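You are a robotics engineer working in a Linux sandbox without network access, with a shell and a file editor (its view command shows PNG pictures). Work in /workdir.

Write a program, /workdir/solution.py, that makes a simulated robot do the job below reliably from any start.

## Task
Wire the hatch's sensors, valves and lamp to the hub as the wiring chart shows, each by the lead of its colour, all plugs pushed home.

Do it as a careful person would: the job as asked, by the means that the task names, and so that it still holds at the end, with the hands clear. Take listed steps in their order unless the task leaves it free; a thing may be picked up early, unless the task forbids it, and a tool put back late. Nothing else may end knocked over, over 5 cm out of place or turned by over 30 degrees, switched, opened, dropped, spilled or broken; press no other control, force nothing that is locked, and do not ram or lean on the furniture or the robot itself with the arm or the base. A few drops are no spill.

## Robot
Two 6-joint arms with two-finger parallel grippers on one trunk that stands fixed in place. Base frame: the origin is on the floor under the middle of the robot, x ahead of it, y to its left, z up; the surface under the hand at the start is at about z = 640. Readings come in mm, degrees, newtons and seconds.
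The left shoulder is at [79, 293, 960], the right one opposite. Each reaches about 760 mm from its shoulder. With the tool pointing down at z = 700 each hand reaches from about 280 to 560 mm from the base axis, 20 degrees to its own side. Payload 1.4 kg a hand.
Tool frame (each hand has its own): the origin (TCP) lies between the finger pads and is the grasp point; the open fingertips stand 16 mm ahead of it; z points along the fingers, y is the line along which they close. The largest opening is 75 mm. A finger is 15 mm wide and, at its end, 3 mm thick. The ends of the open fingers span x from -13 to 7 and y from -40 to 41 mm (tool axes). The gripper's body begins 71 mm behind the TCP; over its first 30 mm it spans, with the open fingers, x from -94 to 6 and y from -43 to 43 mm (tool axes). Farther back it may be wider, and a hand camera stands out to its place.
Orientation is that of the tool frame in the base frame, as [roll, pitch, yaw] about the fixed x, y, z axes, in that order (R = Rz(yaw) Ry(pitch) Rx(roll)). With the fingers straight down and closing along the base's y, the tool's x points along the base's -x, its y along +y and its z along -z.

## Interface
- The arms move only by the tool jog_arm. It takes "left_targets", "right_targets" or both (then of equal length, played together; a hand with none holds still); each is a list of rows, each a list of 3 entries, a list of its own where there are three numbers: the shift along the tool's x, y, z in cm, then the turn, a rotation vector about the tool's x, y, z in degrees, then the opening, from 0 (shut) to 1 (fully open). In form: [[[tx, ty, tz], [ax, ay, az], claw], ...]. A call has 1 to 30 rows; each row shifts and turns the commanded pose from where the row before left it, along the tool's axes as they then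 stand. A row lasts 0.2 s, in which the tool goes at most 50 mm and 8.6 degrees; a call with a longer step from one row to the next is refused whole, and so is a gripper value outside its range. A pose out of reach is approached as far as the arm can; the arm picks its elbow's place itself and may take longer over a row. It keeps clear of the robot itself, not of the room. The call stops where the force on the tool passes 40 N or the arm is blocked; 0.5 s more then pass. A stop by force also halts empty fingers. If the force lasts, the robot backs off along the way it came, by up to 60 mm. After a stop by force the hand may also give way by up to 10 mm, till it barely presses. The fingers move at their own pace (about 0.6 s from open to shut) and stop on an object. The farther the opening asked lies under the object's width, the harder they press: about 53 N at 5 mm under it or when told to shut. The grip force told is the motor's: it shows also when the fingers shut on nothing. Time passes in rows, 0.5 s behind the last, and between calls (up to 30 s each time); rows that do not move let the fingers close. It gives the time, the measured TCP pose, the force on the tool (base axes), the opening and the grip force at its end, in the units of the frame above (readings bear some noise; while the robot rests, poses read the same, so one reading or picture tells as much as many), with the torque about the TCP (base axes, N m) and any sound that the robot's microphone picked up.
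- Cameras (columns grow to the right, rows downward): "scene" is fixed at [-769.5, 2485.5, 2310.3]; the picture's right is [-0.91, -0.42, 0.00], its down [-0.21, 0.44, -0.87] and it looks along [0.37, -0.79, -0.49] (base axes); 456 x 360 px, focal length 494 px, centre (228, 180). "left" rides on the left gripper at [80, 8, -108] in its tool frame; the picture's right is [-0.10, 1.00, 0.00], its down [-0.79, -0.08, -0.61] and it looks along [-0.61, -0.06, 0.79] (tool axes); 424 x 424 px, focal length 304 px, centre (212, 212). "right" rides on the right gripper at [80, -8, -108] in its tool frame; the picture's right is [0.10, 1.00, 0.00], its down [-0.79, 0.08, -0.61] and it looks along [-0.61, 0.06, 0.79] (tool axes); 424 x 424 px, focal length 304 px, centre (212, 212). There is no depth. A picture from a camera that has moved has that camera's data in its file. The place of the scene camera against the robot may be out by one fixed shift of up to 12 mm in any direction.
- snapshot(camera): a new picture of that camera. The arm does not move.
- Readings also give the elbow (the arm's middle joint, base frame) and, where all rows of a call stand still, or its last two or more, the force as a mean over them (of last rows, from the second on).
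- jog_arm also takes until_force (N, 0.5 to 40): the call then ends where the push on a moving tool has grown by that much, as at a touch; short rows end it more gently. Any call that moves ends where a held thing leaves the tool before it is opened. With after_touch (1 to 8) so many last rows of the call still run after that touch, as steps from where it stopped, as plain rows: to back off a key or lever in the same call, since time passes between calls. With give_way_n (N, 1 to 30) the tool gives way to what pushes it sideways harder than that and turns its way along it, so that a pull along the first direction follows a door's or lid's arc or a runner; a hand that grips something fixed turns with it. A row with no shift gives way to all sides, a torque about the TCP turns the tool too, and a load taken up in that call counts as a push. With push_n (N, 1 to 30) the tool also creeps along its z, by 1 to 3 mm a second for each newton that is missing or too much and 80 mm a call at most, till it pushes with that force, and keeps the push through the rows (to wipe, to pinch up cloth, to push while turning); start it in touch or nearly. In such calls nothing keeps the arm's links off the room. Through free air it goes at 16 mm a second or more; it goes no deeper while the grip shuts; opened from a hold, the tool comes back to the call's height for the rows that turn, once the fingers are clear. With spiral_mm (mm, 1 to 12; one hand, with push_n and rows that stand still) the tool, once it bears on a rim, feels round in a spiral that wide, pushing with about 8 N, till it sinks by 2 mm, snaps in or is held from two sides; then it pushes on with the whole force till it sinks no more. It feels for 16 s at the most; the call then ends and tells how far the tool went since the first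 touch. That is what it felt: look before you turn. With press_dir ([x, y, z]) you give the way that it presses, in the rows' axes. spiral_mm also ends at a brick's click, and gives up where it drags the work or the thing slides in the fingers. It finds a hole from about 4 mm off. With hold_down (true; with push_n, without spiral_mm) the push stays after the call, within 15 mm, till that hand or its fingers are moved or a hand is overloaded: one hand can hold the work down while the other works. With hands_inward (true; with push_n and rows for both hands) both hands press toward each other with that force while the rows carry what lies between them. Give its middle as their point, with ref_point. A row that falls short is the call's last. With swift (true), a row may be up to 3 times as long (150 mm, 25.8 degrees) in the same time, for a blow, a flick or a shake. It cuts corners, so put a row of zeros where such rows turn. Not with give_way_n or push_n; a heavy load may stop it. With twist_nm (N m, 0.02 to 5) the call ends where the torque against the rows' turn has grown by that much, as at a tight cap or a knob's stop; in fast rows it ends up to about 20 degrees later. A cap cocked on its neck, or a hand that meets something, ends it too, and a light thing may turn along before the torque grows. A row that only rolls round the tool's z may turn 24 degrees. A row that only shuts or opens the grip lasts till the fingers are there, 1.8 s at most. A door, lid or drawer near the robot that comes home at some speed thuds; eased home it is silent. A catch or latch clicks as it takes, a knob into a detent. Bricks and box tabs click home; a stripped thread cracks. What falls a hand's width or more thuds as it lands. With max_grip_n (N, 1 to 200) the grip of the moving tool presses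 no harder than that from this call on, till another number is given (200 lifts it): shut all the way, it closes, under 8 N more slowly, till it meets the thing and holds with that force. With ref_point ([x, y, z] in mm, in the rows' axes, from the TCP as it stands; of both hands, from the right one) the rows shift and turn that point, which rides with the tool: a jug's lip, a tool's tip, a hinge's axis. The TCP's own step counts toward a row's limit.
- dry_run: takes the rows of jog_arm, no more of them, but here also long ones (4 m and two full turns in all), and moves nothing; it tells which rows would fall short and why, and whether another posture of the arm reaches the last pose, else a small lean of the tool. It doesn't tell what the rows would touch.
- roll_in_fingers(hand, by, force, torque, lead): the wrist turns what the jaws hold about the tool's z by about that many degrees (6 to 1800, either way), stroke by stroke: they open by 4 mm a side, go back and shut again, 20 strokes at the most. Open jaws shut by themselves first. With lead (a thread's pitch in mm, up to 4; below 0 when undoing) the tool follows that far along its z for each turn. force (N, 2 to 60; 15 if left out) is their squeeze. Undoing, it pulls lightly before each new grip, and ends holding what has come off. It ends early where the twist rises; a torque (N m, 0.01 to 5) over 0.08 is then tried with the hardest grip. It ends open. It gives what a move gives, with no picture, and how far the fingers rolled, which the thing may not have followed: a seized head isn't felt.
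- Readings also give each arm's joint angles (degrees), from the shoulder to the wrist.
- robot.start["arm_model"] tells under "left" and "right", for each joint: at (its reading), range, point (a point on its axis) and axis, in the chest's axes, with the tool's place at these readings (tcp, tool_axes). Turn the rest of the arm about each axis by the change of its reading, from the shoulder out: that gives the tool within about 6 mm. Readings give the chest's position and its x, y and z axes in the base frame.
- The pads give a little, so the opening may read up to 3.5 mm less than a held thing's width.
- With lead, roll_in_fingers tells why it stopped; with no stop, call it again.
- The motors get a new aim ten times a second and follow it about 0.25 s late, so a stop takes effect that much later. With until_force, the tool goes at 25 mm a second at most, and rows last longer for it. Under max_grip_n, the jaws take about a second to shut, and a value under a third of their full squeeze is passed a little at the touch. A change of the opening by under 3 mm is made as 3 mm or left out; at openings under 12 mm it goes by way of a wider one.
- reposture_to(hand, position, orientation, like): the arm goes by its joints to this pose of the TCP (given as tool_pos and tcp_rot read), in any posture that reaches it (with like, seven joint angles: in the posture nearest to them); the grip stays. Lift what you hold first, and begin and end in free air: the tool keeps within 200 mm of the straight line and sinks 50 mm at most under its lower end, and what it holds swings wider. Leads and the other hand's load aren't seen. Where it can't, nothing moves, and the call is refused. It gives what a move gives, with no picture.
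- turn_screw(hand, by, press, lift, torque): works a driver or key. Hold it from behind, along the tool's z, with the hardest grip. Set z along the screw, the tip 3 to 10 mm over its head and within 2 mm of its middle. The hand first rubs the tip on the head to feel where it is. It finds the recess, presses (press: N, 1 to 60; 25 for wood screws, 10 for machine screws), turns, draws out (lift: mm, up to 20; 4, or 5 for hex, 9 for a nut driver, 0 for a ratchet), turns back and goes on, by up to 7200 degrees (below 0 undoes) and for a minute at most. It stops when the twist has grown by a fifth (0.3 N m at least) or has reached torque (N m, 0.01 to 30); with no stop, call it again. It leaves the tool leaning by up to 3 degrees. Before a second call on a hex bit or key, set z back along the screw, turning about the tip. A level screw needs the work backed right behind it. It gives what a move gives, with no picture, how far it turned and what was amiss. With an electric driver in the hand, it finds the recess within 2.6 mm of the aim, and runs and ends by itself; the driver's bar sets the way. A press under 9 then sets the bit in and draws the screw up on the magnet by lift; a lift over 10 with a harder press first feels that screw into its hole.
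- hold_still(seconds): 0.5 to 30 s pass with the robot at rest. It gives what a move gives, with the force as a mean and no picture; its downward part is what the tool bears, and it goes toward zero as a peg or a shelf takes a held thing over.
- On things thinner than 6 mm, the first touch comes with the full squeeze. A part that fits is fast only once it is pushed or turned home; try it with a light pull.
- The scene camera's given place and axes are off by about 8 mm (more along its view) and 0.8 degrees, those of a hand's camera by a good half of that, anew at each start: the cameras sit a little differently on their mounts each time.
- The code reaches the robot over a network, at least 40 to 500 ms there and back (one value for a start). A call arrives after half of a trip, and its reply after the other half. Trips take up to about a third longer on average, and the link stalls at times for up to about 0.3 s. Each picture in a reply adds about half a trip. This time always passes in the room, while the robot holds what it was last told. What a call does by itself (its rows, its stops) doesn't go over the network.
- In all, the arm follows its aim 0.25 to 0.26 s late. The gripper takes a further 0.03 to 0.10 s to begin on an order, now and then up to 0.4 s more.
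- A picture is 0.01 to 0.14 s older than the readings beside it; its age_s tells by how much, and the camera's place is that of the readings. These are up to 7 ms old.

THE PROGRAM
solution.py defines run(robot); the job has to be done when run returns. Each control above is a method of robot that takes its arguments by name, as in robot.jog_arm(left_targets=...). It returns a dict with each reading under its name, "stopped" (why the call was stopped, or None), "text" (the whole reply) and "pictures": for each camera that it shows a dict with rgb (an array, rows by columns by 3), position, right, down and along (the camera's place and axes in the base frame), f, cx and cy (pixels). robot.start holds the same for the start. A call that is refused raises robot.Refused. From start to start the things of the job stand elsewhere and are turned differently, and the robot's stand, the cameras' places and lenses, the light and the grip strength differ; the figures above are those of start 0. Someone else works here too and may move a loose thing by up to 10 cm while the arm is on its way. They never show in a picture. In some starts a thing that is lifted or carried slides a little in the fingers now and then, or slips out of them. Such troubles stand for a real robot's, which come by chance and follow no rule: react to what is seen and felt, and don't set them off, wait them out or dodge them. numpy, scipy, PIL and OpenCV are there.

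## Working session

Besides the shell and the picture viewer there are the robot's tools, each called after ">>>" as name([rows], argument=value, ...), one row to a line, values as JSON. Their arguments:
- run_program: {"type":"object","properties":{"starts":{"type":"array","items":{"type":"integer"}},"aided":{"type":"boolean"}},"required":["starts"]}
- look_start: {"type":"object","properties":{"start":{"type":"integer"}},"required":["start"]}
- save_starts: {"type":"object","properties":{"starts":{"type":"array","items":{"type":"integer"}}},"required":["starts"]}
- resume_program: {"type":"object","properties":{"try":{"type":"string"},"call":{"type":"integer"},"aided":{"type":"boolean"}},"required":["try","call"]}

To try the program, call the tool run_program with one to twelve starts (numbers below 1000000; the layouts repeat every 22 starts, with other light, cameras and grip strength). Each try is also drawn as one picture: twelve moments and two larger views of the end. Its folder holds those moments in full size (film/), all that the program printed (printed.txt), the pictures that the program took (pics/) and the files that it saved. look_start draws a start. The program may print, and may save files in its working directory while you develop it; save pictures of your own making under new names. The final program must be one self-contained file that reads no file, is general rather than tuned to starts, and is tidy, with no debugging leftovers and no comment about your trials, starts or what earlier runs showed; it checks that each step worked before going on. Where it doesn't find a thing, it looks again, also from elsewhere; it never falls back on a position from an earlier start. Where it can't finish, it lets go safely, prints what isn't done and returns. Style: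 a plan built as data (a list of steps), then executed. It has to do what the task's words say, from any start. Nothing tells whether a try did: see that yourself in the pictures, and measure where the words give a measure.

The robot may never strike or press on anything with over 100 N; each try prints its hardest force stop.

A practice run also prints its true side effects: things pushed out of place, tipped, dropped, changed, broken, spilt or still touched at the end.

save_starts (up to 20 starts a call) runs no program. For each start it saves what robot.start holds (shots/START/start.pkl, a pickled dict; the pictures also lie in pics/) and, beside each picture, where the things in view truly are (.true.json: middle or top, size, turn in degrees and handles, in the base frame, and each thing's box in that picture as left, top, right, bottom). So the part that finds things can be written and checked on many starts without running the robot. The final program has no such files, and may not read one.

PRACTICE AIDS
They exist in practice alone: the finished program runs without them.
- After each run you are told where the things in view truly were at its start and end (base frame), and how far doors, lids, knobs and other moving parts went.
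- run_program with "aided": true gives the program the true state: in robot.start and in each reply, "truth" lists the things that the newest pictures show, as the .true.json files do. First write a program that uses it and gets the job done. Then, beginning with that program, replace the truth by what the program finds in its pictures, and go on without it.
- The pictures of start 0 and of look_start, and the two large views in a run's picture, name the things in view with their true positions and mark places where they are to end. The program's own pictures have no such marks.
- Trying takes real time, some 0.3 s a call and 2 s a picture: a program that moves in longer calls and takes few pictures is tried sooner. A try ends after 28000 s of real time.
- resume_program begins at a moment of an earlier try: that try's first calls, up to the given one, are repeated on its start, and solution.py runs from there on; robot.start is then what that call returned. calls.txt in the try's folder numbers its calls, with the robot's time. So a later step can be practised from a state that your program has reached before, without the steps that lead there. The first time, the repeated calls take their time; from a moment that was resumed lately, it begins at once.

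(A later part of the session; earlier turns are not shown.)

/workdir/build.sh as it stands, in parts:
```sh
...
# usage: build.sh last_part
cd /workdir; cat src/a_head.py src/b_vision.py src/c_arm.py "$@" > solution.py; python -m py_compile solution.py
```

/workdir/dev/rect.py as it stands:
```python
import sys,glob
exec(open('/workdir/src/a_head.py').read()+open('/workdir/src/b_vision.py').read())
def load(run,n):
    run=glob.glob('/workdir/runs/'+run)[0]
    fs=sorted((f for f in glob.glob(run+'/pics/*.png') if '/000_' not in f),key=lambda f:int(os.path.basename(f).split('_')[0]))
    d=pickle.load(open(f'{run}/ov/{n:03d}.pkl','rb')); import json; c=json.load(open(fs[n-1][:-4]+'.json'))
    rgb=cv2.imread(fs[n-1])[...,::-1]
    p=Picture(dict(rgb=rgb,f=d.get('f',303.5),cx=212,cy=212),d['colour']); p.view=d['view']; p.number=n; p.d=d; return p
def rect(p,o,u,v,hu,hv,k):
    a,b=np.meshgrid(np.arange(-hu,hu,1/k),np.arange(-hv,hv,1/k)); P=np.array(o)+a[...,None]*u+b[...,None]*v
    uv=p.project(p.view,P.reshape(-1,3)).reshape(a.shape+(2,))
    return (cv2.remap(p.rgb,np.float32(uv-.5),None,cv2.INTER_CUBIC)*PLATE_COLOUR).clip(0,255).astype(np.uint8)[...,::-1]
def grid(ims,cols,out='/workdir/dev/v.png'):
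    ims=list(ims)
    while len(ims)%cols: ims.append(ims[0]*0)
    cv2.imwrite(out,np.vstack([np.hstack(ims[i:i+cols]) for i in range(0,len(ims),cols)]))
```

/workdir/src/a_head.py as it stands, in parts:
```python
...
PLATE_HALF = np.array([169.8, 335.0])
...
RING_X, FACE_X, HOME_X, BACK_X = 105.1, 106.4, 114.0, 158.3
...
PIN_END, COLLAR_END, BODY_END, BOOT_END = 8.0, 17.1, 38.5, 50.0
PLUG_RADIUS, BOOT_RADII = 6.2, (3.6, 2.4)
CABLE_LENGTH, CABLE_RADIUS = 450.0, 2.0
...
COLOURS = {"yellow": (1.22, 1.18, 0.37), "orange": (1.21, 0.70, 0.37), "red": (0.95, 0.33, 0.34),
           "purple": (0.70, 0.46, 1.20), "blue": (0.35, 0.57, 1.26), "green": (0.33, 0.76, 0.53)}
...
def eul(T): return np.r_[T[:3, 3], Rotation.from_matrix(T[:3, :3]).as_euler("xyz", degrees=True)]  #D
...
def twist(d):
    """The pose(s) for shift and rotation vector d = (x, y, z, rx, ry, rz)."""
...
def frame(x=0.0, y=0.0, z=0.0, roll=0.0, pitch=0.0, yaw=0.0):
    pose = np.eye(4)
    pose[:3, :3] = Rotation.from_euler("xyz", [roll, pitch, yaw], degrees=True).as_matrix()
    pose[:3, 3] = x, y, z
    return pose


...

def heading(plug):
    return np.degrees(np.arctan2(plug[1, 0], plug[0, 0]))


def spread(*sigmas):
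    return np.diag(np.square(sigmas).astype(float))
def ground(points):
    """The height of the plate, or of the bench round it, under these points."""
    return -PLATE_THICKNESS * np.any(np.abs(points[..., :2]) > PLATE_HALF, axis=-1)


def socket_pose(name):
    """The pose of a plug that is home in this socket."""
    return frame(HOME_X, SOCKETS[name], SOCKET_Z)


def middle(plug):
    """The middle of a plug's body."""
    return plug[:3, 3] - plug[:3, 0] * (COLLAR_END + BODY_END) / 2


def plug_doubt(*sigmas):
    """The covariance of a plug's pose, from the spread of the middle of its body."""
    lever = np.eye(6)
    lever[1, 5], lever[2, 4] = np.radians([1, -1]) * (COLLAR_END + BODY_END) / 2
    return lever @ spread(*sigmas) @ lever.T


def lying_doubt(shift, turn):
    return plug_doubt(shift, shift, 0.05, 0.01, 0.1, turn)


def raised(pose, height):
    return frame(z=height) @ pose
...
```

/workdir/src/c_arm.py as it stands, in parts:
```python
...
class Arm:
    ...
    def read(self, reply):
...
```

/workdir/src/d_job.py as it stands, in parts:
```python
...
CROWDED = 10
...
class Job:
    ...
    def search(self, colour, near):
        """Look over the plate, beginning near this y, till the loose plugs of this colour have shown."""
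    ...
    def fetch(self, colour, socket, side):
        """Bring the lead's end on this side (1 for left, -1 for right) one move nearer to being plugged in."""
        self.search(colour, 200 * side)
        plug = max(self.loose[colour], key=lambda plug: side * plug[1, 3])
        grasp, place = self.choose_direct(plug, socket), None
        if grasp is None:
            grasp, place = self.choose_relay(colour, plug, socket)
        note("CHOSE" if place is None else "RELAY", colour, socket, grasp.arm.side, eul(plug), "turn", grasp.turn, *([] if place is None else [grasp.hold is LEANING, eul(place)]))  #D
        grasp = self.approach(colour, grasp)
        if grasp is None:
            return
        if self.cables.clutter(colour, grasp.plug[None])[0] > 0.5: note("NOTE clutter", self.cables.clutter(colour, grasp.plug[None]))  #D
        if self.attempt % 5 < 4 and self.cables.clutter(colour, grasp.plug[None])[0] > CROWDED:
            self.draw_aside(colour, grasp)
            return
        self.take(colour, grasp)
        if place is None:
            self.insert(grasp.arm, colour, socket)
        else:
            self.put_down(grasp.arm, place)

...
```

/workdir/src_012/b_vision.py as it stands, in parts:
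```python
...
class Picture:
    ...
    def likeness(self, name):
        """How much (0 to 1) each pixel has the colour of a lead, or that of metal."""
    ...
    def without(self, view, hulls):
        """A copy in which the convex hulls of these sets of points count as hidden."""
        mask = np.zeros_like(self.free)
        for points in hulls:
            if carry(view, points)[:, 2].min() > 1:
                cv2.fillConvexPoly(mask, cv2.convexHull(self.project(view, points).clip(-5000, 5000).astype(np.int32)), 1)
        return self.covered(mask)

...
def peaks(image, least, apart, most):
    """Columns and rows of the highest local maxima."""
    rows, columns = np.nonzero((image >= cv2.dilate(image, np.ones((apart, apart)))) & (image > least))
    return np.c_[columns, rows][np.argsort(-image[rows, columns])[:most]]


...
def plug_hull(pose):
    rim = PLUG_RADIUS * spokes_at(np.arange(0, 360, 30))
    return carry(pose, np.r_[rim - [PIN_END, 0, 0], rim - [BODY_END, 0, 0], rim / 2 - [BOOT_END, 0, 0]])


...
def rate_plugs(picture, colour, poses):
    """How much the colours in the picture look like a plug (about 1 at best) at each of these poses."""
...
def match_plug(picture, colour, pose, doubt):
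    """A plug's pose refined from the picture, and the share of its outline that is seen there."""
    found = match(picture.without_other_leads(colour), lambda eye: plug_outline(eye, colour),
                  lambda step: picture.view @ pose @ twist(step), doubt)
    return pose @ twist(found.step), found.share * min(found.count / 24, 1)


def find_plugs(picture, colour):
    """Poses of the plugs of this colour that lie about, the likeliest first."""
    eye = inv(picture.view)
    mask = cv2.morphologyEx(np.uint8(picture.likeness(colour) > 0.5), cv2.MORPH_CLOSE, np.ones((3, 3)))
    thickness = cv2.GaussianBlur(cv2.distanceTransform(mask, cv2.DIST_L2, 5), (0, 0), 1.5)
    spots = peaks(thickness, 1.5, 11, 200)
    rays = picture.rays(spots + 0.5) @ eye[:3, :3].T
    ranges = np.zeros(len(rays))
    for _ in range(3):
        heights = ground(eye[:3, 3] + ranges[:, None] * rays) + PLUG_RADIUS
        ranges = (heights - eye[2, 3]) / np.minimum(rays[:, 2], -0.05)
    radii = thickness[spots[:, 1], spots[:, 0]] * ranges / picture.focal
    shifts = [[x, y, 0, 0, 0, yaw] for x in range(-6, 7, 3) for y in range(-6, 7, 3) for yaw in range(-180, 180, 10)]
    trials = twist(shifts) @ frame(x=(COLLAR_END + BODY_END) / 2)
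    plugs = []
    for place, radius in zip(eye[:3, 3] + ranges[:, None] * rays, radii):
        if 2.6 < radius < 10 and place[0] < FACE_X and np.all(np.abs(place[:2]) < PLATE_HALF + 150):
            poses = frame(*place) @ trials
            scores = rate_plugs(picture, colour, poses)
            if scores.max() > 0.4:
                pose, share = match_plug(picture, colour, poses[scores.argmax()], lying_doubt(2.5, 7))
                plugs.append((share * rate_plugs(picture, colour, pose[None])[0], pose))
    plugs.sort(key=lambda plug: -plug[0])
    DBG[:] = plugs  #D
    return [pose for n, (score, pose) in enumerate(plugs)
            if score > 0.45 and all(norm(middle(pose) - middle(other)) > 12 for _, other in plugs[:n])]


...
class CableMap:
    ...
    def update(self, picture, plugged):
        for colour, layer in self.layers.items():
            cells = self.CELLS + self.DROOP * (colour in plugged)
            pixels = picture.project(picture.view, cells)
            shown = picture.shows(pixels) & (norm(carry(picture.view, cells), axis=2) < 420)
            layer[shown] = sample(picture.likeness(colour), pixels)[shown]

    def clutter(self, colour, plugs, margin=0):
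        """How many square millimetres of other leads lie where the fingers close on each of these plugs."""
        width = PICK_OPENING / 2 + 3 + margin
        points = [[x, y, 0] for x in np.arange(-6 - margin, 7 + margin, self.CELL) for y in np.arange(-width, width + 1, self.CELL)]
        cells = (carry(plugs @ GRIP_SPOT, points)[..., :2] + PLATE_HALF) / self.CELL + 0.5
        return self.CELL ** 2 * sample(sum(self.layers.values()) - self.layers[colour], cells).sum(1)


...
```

View /workdir/dev/v.png

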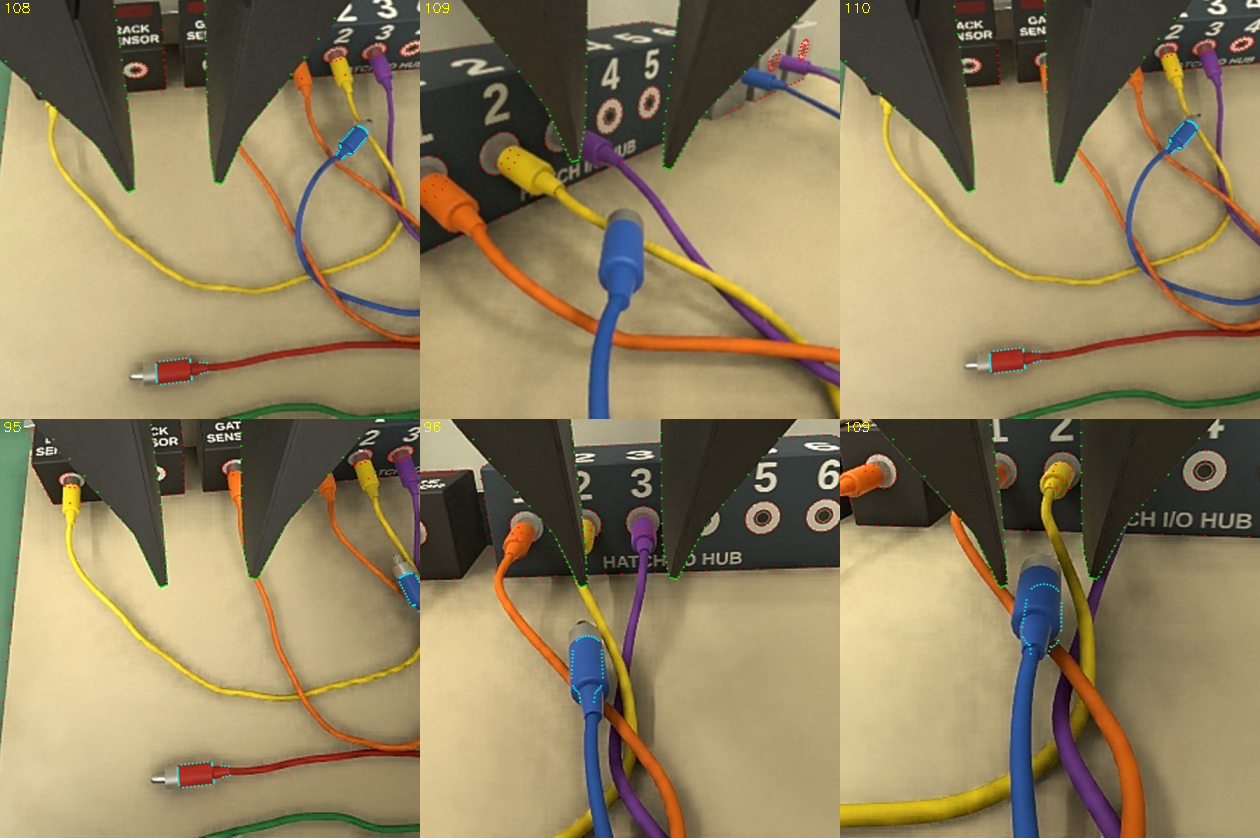

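```bash
cd /workdir && cat > dev/perch.py <<'EOF'
exec(open('/workdir/dev/rect.py').read())
import re
def cands(picture, colour):
    eye = inv(picture.view)
    mask = cv2.morphologyEx(np.uint8(picture.likeness(colour) > 0.5), cv2.MORPH_CLOSE, np.ones((3, 3)))
    thickness = cv2.GaussianBlur(cv2.distanceTransform(mask, cv2.DIST_L2, 5), (0, 0), 1.5)
    spots = peaks(thickness, 1.5, 11, 200)
    rays = picture.rays(spots + 0.5) @ eye[:3, :3].T
    ranges = np.zeros(len(rays))
    for _ in range(3):
        heights = ground(eye[:3, 3] + ranges[:, None] * rays) + PLUG_RADIUS
        ranges = (heights - eye[2, 3]) / np.minimum(rays[:, 2], -0.05)
    radii = thickness[spots[:, 1], spots[:, 0]] * ranges / picture.focal
    shifts = [[x, y, 0, 0, 0, yaw] for x in range(-6, 7, 3) for y in range(-6, 7, 3) for yaw in range(-180, 180, 10)]
    trials = twist(shifts) @ frame(x=(COLLAR_END + BODY_END) / 2)
    for place, ray, radius, rg in zip(eye[:3, 3] + ranges[:, None] * rays, rays, radii, ranges):
        if 2.6 < radius < 10 and place[0] < FACE_X+40 and np.all(np.abs(place[:2]) < PLATE_HALF + 150):
            out=[]
            for h in (0,10,20,30):
                poses = frame(*place+ray*h/ray[2]) @ trials
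                scores = rate_plugs(picture, colour, poses)
                if scores.max() > 0.4:
                    pose, share = match_plug(picture, colour, poses[scores.argmax()], lying_doubt(2.5, 7) if h==0 else plug_doubt(3,3,3,0.01,5,7))
                    out.append((h,share * rate_plugs(picture, colour, pose[None])[0], pose))
            if out and max(o[1] for o in out)>0.4: yield rg,radius,out
def run(r,n,c):
    p=load(r,n); p=p.without(p.view,[plug_hull(socket_pose(k)) for k,v in p.d['filled'].items() if v==c])
    return list(cands(p,c))
if __name__=='__main__':
  for r,ns in (('015_start48',(108,109,111,115,117)),('015_start57',(95,96,97,98,99,100,102,108,109))):
    for n in ns:
        for rg,rad,out in run(r,n,'blue'): print(r,n,'%.0f r%.1f'%(rg,rad),*['| %d %.2f (%.0f %.0f %.0f p%.0f y%.0f)'%(h,s,*middle(P),*eul(P)[4:]) for h,s,P in out])
  D=[]
  for r in ('014_start57','014_start39','015_start44','015_start51'):
    L=open(f'/workdir/runs/{r}/log.txt').read().split('\n'); col=None
    for l in L:
        m=re.search(r'(CHOSE|RELAY) (\w+)',l)
        if m: col=m[2]
        m=re.search(r'pic (\d+)',l)
        if m and col and os.path.exists(f'/workdir/runs/{r}/ov/{int(m[1]):03d}.pkl'):
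            for c in COLOURS:
              for rg,rad,out in run(r,int(m[1]),c):
                f=max([o[1] for o in out if o[0]==0],default=0); b=max((o for o in out if o[0]),key=lambda o:o[1],default=(0,0,np.eye(4)))
                D.append(b[1]-f)
                if b[1]>f+0.05 and b[1]>0.45: print(r,m[1],c,'%.0f r%.1f flat %.2f best %.2f'%(rg,rad,f,b[1]),middle(b[2]),eul(b[2])[4:])
            col=None
  print(len(D))
EOF
python3 dev/perch.py
```

```text
015_start48 108 376 r6.8 | 0 0.89 (37 46 6 p-0 y-51) | 10 0.88 (32 51 16 p3 y-50) | 20 0.89 (27 57 27 p7 y-50) | 30 0.84 (22 62 36 p9 y-50)
015_start48 109 171 r8.5 | 0 0.32 (48 33 6 p-0 y-44) | 10 0.47 (34 49 21 p-10 y-49) | 20 0.82 (26 57 30 p3 y-50) | 30 0.89 (23 61 34 p8 y-50)
015_start48 111 170 r8.5 | 0 0.39 (49 32 6 p-0 y-44) | 10 0.46 (35 48 20 p-9 y-50) | 20 0.79 (27 57 30 p2 y-50) | 30 0.88 (23 61 34 p8 y-50)
015_start48 115 169 r8.5 | 0 0.34 (43 29 6 p0 y-49) | 10 0.49 (32 49 22 p-10 y-47) | 20 0.83 (26 56 30 p2 y-49) | 30 0.88 (23 60 34 p7 y-50)
015_start48 117 170 r8.6 | 0 0.25 (43 30 6 p-0 y-51) | 10 0.49 (32 49 22 p-10 y-47) | 20 0.83 (26 57 30 p2 y-49) | 30 0.87 (23 61 34 p7 y-50)
015_start57 95 365 r6.7 | 0 0.92 (-2 31 6 p0 y8) | 10 0.90 (-5 37 17 p4 y6) | 20 0.90 (-8 42 25 p2 y7) | 30 0.89 (-11 48 34 p-2 y10)
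015_start57 95 367 r6.7 | 0 0.91 (-2 31 6 p0 y8) | 10 0.91 (-5 37 17 p1 y8) | 20 0.90 (-8 43 26 p-1 y9) | 30 0.89 (-11 48 35 p-4 y11)
015_start57 96 174 r7.2 | 0 0.48 (16 44 6 p-0 y5) | 10 0.82 (-4 41 20 p-4 y10) | 20 0.95 (-11 40 26 p3 y9) | 30 0.66 (-22 38 36 p13 y9)
015_start57 97 155 r7.8 | 0 0.39 (12 42 6 p-0 y8) | 10 0.69 (-4 41 20 p-3 y9) | 20 0.88 (-10 41 25 p4 y8) | 30 0.74 (-18 40 34 p13 y5)
015_start57 98 368 r6.8 | 0 0.90 (-2 31 6 p0 y8) | 10 0.93 (-6 37 17 p3 y7) | 20 0.92 (-8 42 26 p3 y7) | 30 0.89 (-11 48 34 p-2 y11)
015_start57 99 177 r7.0 | 0 0.47 (18 46 6 p-0 y4) | 10 0.77 (-2 42 19 p-2 y8) | 20 0.89 (-11 40 26 p5 y9) | 30 0.65 (-23 37 36 p16 y9)
015_start57 99 185 r7.2 | 0 0.44 (18 46 6 p-0 y4) | 10 0.80 (-2 42 19 p-2 y8) | 20 0.89 (-10 40 25 p4 y9) | 30 0.67 (-22 37 35 p15 y9)
015_start57 100 156 r7.7 | 0 0.35 (13 40 6 p-0 y14) | 10 0.68 (-5 40 21 p-2 y9) | 20 0.77 (-10 41 26 p4 y7) | 30 0.69 (-19 41 34 p11 y6)
015_start57 102 178 r7.0 | 0 0.43 (17 49 6 p-0 y4) | 10 0.73 (-2 43 19 p-1 y8) | 20 0.83 (-12 39 26 p1 y9) | 30 0.48 (-24 34 35 p10 y12)
015_start57 108 156 r7.7 | 0 0.48 (13 41 6 p-0 y12) | 10 0.88 (-6 40 22 p-3 y10) | 20 0.95 (-11 40 26 p4 y9) | 30 0.75 (-18 39 33 p12 y8)
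015_start57 109 143 r7.5 | 0 0.21 (3 44 6 p0 y-154) | 10 0.80 (-4 42 21 p-3 y9) | 20 0.86 (-14 39 27 p7 y9) | 30 0.35 (-32 36 36 p9 y8)
014_start57 14 blue 233 r6.9 flat 0.72 best 0.83 [-64.9 260.2  16.0] [ 4.5 94.1]
014_start57 40 blue 175 r6.9 flat 0.81 best 0.91 [-67.3 269.2  13.8] [ 6.7 93.7]
014_start57 76 blue 141 r7.0 flat 0.88 best 0.93 [-77.2 240.7  11.9] [ 7.5 86.1]
014_start57 99 red 162 r6.5 flat 0.87 best 0.97 [-98.6  90.5  13.6] [ 4.5 90.1]
014_start57 131 green 168 r6.5 flat 0.56 best 0.83 [ -19.0 -121.3   14.1] [ 14.4 -71.7]
014_start39 16 blue 249 r6.5 flat 0.68 best 0.75 [-63.7 259.7  16.1] [ 6.8 96.2]
014_start39 43 blue 249 r6.4 flat 0.69 best 0.76 [-69.6 257.2  16.9] [ 4.6 92.5]
014_start39 70 blue 173 r6.3 flat 0.91 best 0.97 [ -72.2 -198.1   14.4] [  9.0 -90.1]
014_start39 81 green 206 r6.2 flat 0.86 best 0.92 [-141.0  266.0   15.1] [ 8.8 94.2]
014_start39 153 green 179 r6.5 flat 0.57 best 0.84 [ -20.2 -118.8   14.2] [ 14.4 -69.3]
015_start44 31 orange 148 r7.2 flat 0.85 best 0.90 [  30.6 -250.0   11.0] [  6.4 -78.9]
015_start44 43 blue 171 r7.5 flat 0.80 best 0.92 [ -69.2 -199.9   14.0] [  7.3 -93.4]
015_start44 47 blue 162 r8.3 flat 0.40 best 0.54 [ -68.3 -201.6   13.2] [  4.0 -92.9]
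015_start44 80 green 254 r6.1 flat 0.81 best 0.87 [-137.8 -191.4   15.5] [  7.9 -96.6]
015_start44 96 blue 146 r7.1 flat 0.59 best 0.71 [-77.7 246.2  11.0] [ 6.9 86.4]
015_start44 97 green 199 r6.3 flat 0.84 best 0.89 [-139.7  267.8   14.9] [10.1 97.2]
015_start44 101 green 202 r5.8 flat 0.83 best 0.88 [-139.5  269.5   13.8] [ 8.8 96.7]
015_start44 132 green 172 r6.0 flat 0.87 best 0.97 [-146.1  271.2   13.2] [ 9.7 87.5]
015_start51 37 blue 175 r7.7 flat 0.73 best 0.85 [ -70.2 -198.5   14.1] [  7.4 -89.9]
015_start51 93 blue 172 r6.1 flat 0.81 best 0.86 [-76.8 233.1  13.8] [10.4 85.1]
015_start51 127 green 173 r6.0 flat 0.87 best 0.95 [-144.9  271.5   13.1] [ 9.9 89.2]
015_start51 140 green 170 r6.5 flat 0.83 best 0.92 [-118.3 -150.4   13.0] [  8.9 -91.2]
212
```

```bash
cd /workdir && python3 - <<'EOF'
def sub(path, old, new, n=1):
    s=open(path).read(); assert s.count(old)==n, (path, old, s.count(old)); open(path,'w').write(s.replace(old,new))
A,B,C,D='src/a_head.py','src/b_vision.py','src/c_arm.py','src/d_job.py'
s=open(B).read()
i=s.index("    shifts = [[x, y, 0, 0, 0, yaw] for x in range(-6, 7, 3)"); j=s.index("    plugs.sort(key=lambda plug: -plug[0])")
s=s[:i]+'''    plugs = []
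    for place, ray, radius in zip(eye[:3, 3] + ranges[:, None] * rays, rays, radii):
        if 2.6 < radius < 11 and np.all(np.abs(place[:2]) < PLATE_HALF + 150):
            best = lying = plug_near(picture, colour, place, plug_doubt(2.5, 2.5, 0.05, 0.01, 0.1, 7))
            if lying[0] < 0.6 and radius > PLUG_RADIUS:
                # A plug that rests on hanging cables looks too big for one on the plate.
                perched = max((plug_near(picture, colour, place + ray * height / ray[2], plug_doubt(3, 3, 3, 0.01, 5, 7))
                               for height in (10, 20, 30, 40)), key=lambda plug: plug[0])
                best = perched if perched[0] > max(lying[0] + 0.3, 0.65) else lying
            plugs.append(best)
'''+s[j:]
s=s.replace('''def find_plugs(picture, colour):''','''def plug_near(picture, colour, place, doubt):
    """The score and the pose of the likeliest plug that has its middle near this place."""
    shifts = [[x, y, 0, 0, 0, yaw] for x in range(-6, 7, 3) for y in range(-6, 7, 3) for yaw in range(-180, 180, 10)]
    poses = frame(*place) @ twist(shifts) @ frame(x=BODY_MIDDLE)
    scores = rate_plugs(picture, colour, poses)
    if scores.max() < 0.4 or place[0] > FACE_X:
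        return 0.0, poses[0]
    pose, share = match_plug(picture, colour, poses[scores.argmax()], doubt)
    return share * rate_plugs(picture, colour, pose[None])[0], pose


def find_plugs(picture, colour):''')
open(B,'w').write(s)
sub(A,'''def lying_doubt(shift, turn):
    return plug_doubt(shift, shift, 0.05, 0.01, 0.1, turn)


''','')
sub(A,"(COLLAR_END + BODY_END) / 2","BODY_MIDDLE",2)
sub(A,"PLUG_RADIUS, BOOT_RADII =","BODY_MIDDLE = (COLLAR_END + BODY_END) / 2\nPLUG_RADIUS, BOOT_RADII =")
sub(A,'''def heading(plug):
    return np.degrees(np.arctan2(plug[1, 0], plug[0, 0]))


''','')
sub(B,'''            layer[shown] =''','''            shown &= np.all(np.abs(cells[..., :2]) < PLATE_HALF - 5, axis=2)
            layer[shown] =''')
sub(D,'''        if self.attempt % 5 < 4 and self.cables.clutter(colour, grasp.plug[None])[0] > CROWDED:
''','''        hemmed_in = middle(grasp.plug)[2] < 2 * PLUG_RADIUS and self.cables.clutter(colour, grasp.plug[None])[0] > CROWDED
        if hemmed_in and self.attempt % 5 < 4:
''')
EOF
grep -n "heading\|lying_doubt" src/[a-e]_*.py; cat > dev/t1.py <<'EOF'
exec(open('/workdir/dev/rect.py').read())
for r in ('015_start48','015_start57','015_start45','014_start61'):
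  t=time.time(); k=0; o=[]
  for f in sorted(glob.glob(f'/workdir/runs/{r}/ov/*.pkl'))[10:150:2]:
    n=int(f[-7:-4]); p0=load(r,n); k+=1
    for c in COLOURS:
        T=[plug_hull(socket_pose(s)) for s,v in p0.d['filled'].items() if v==c]
        if len(T)<2 and p0.d['held'] is None:
            for P in find_plugs(p0.without(p0.view,T),c):
                if middle(P)[2]>8: o.append('%d %s %s'%(n,c,middle(P).round().astype(int)))
  print(r,k,'%.1f'%((time.time()-t)/k),*o,sep=' | ')
EOF
python3 dev/t1.py
```

```text
015_start48 | 70 | 0.4 | 109 blue [23 61 34] | 111 blue [23 61 34] | 113 blue [23 61 35] | 115 blue [23 60 34] | 117 blue [23 61 34] | 119 blue [23 61 34] | 121 blue [23 61 34] | 123 blue [23 61 34] | 125 blue [23 61 34] | 127 blue [23 61 34] | 129 blue [23 60 34] | 131 blue [24 61 34]
015_start57 | 70 | 0.3 | 96 blue [-11  40  26] | 100 blue [-10  41  26] | 102 blue [-12  39  26] | 104 blue [-12  39  26] | 108 blue [-11  40  26]
015_start45 | 70 | 0.3 | 98 green [-144 -204   10]
014_start61 | 70 | 0.3
```

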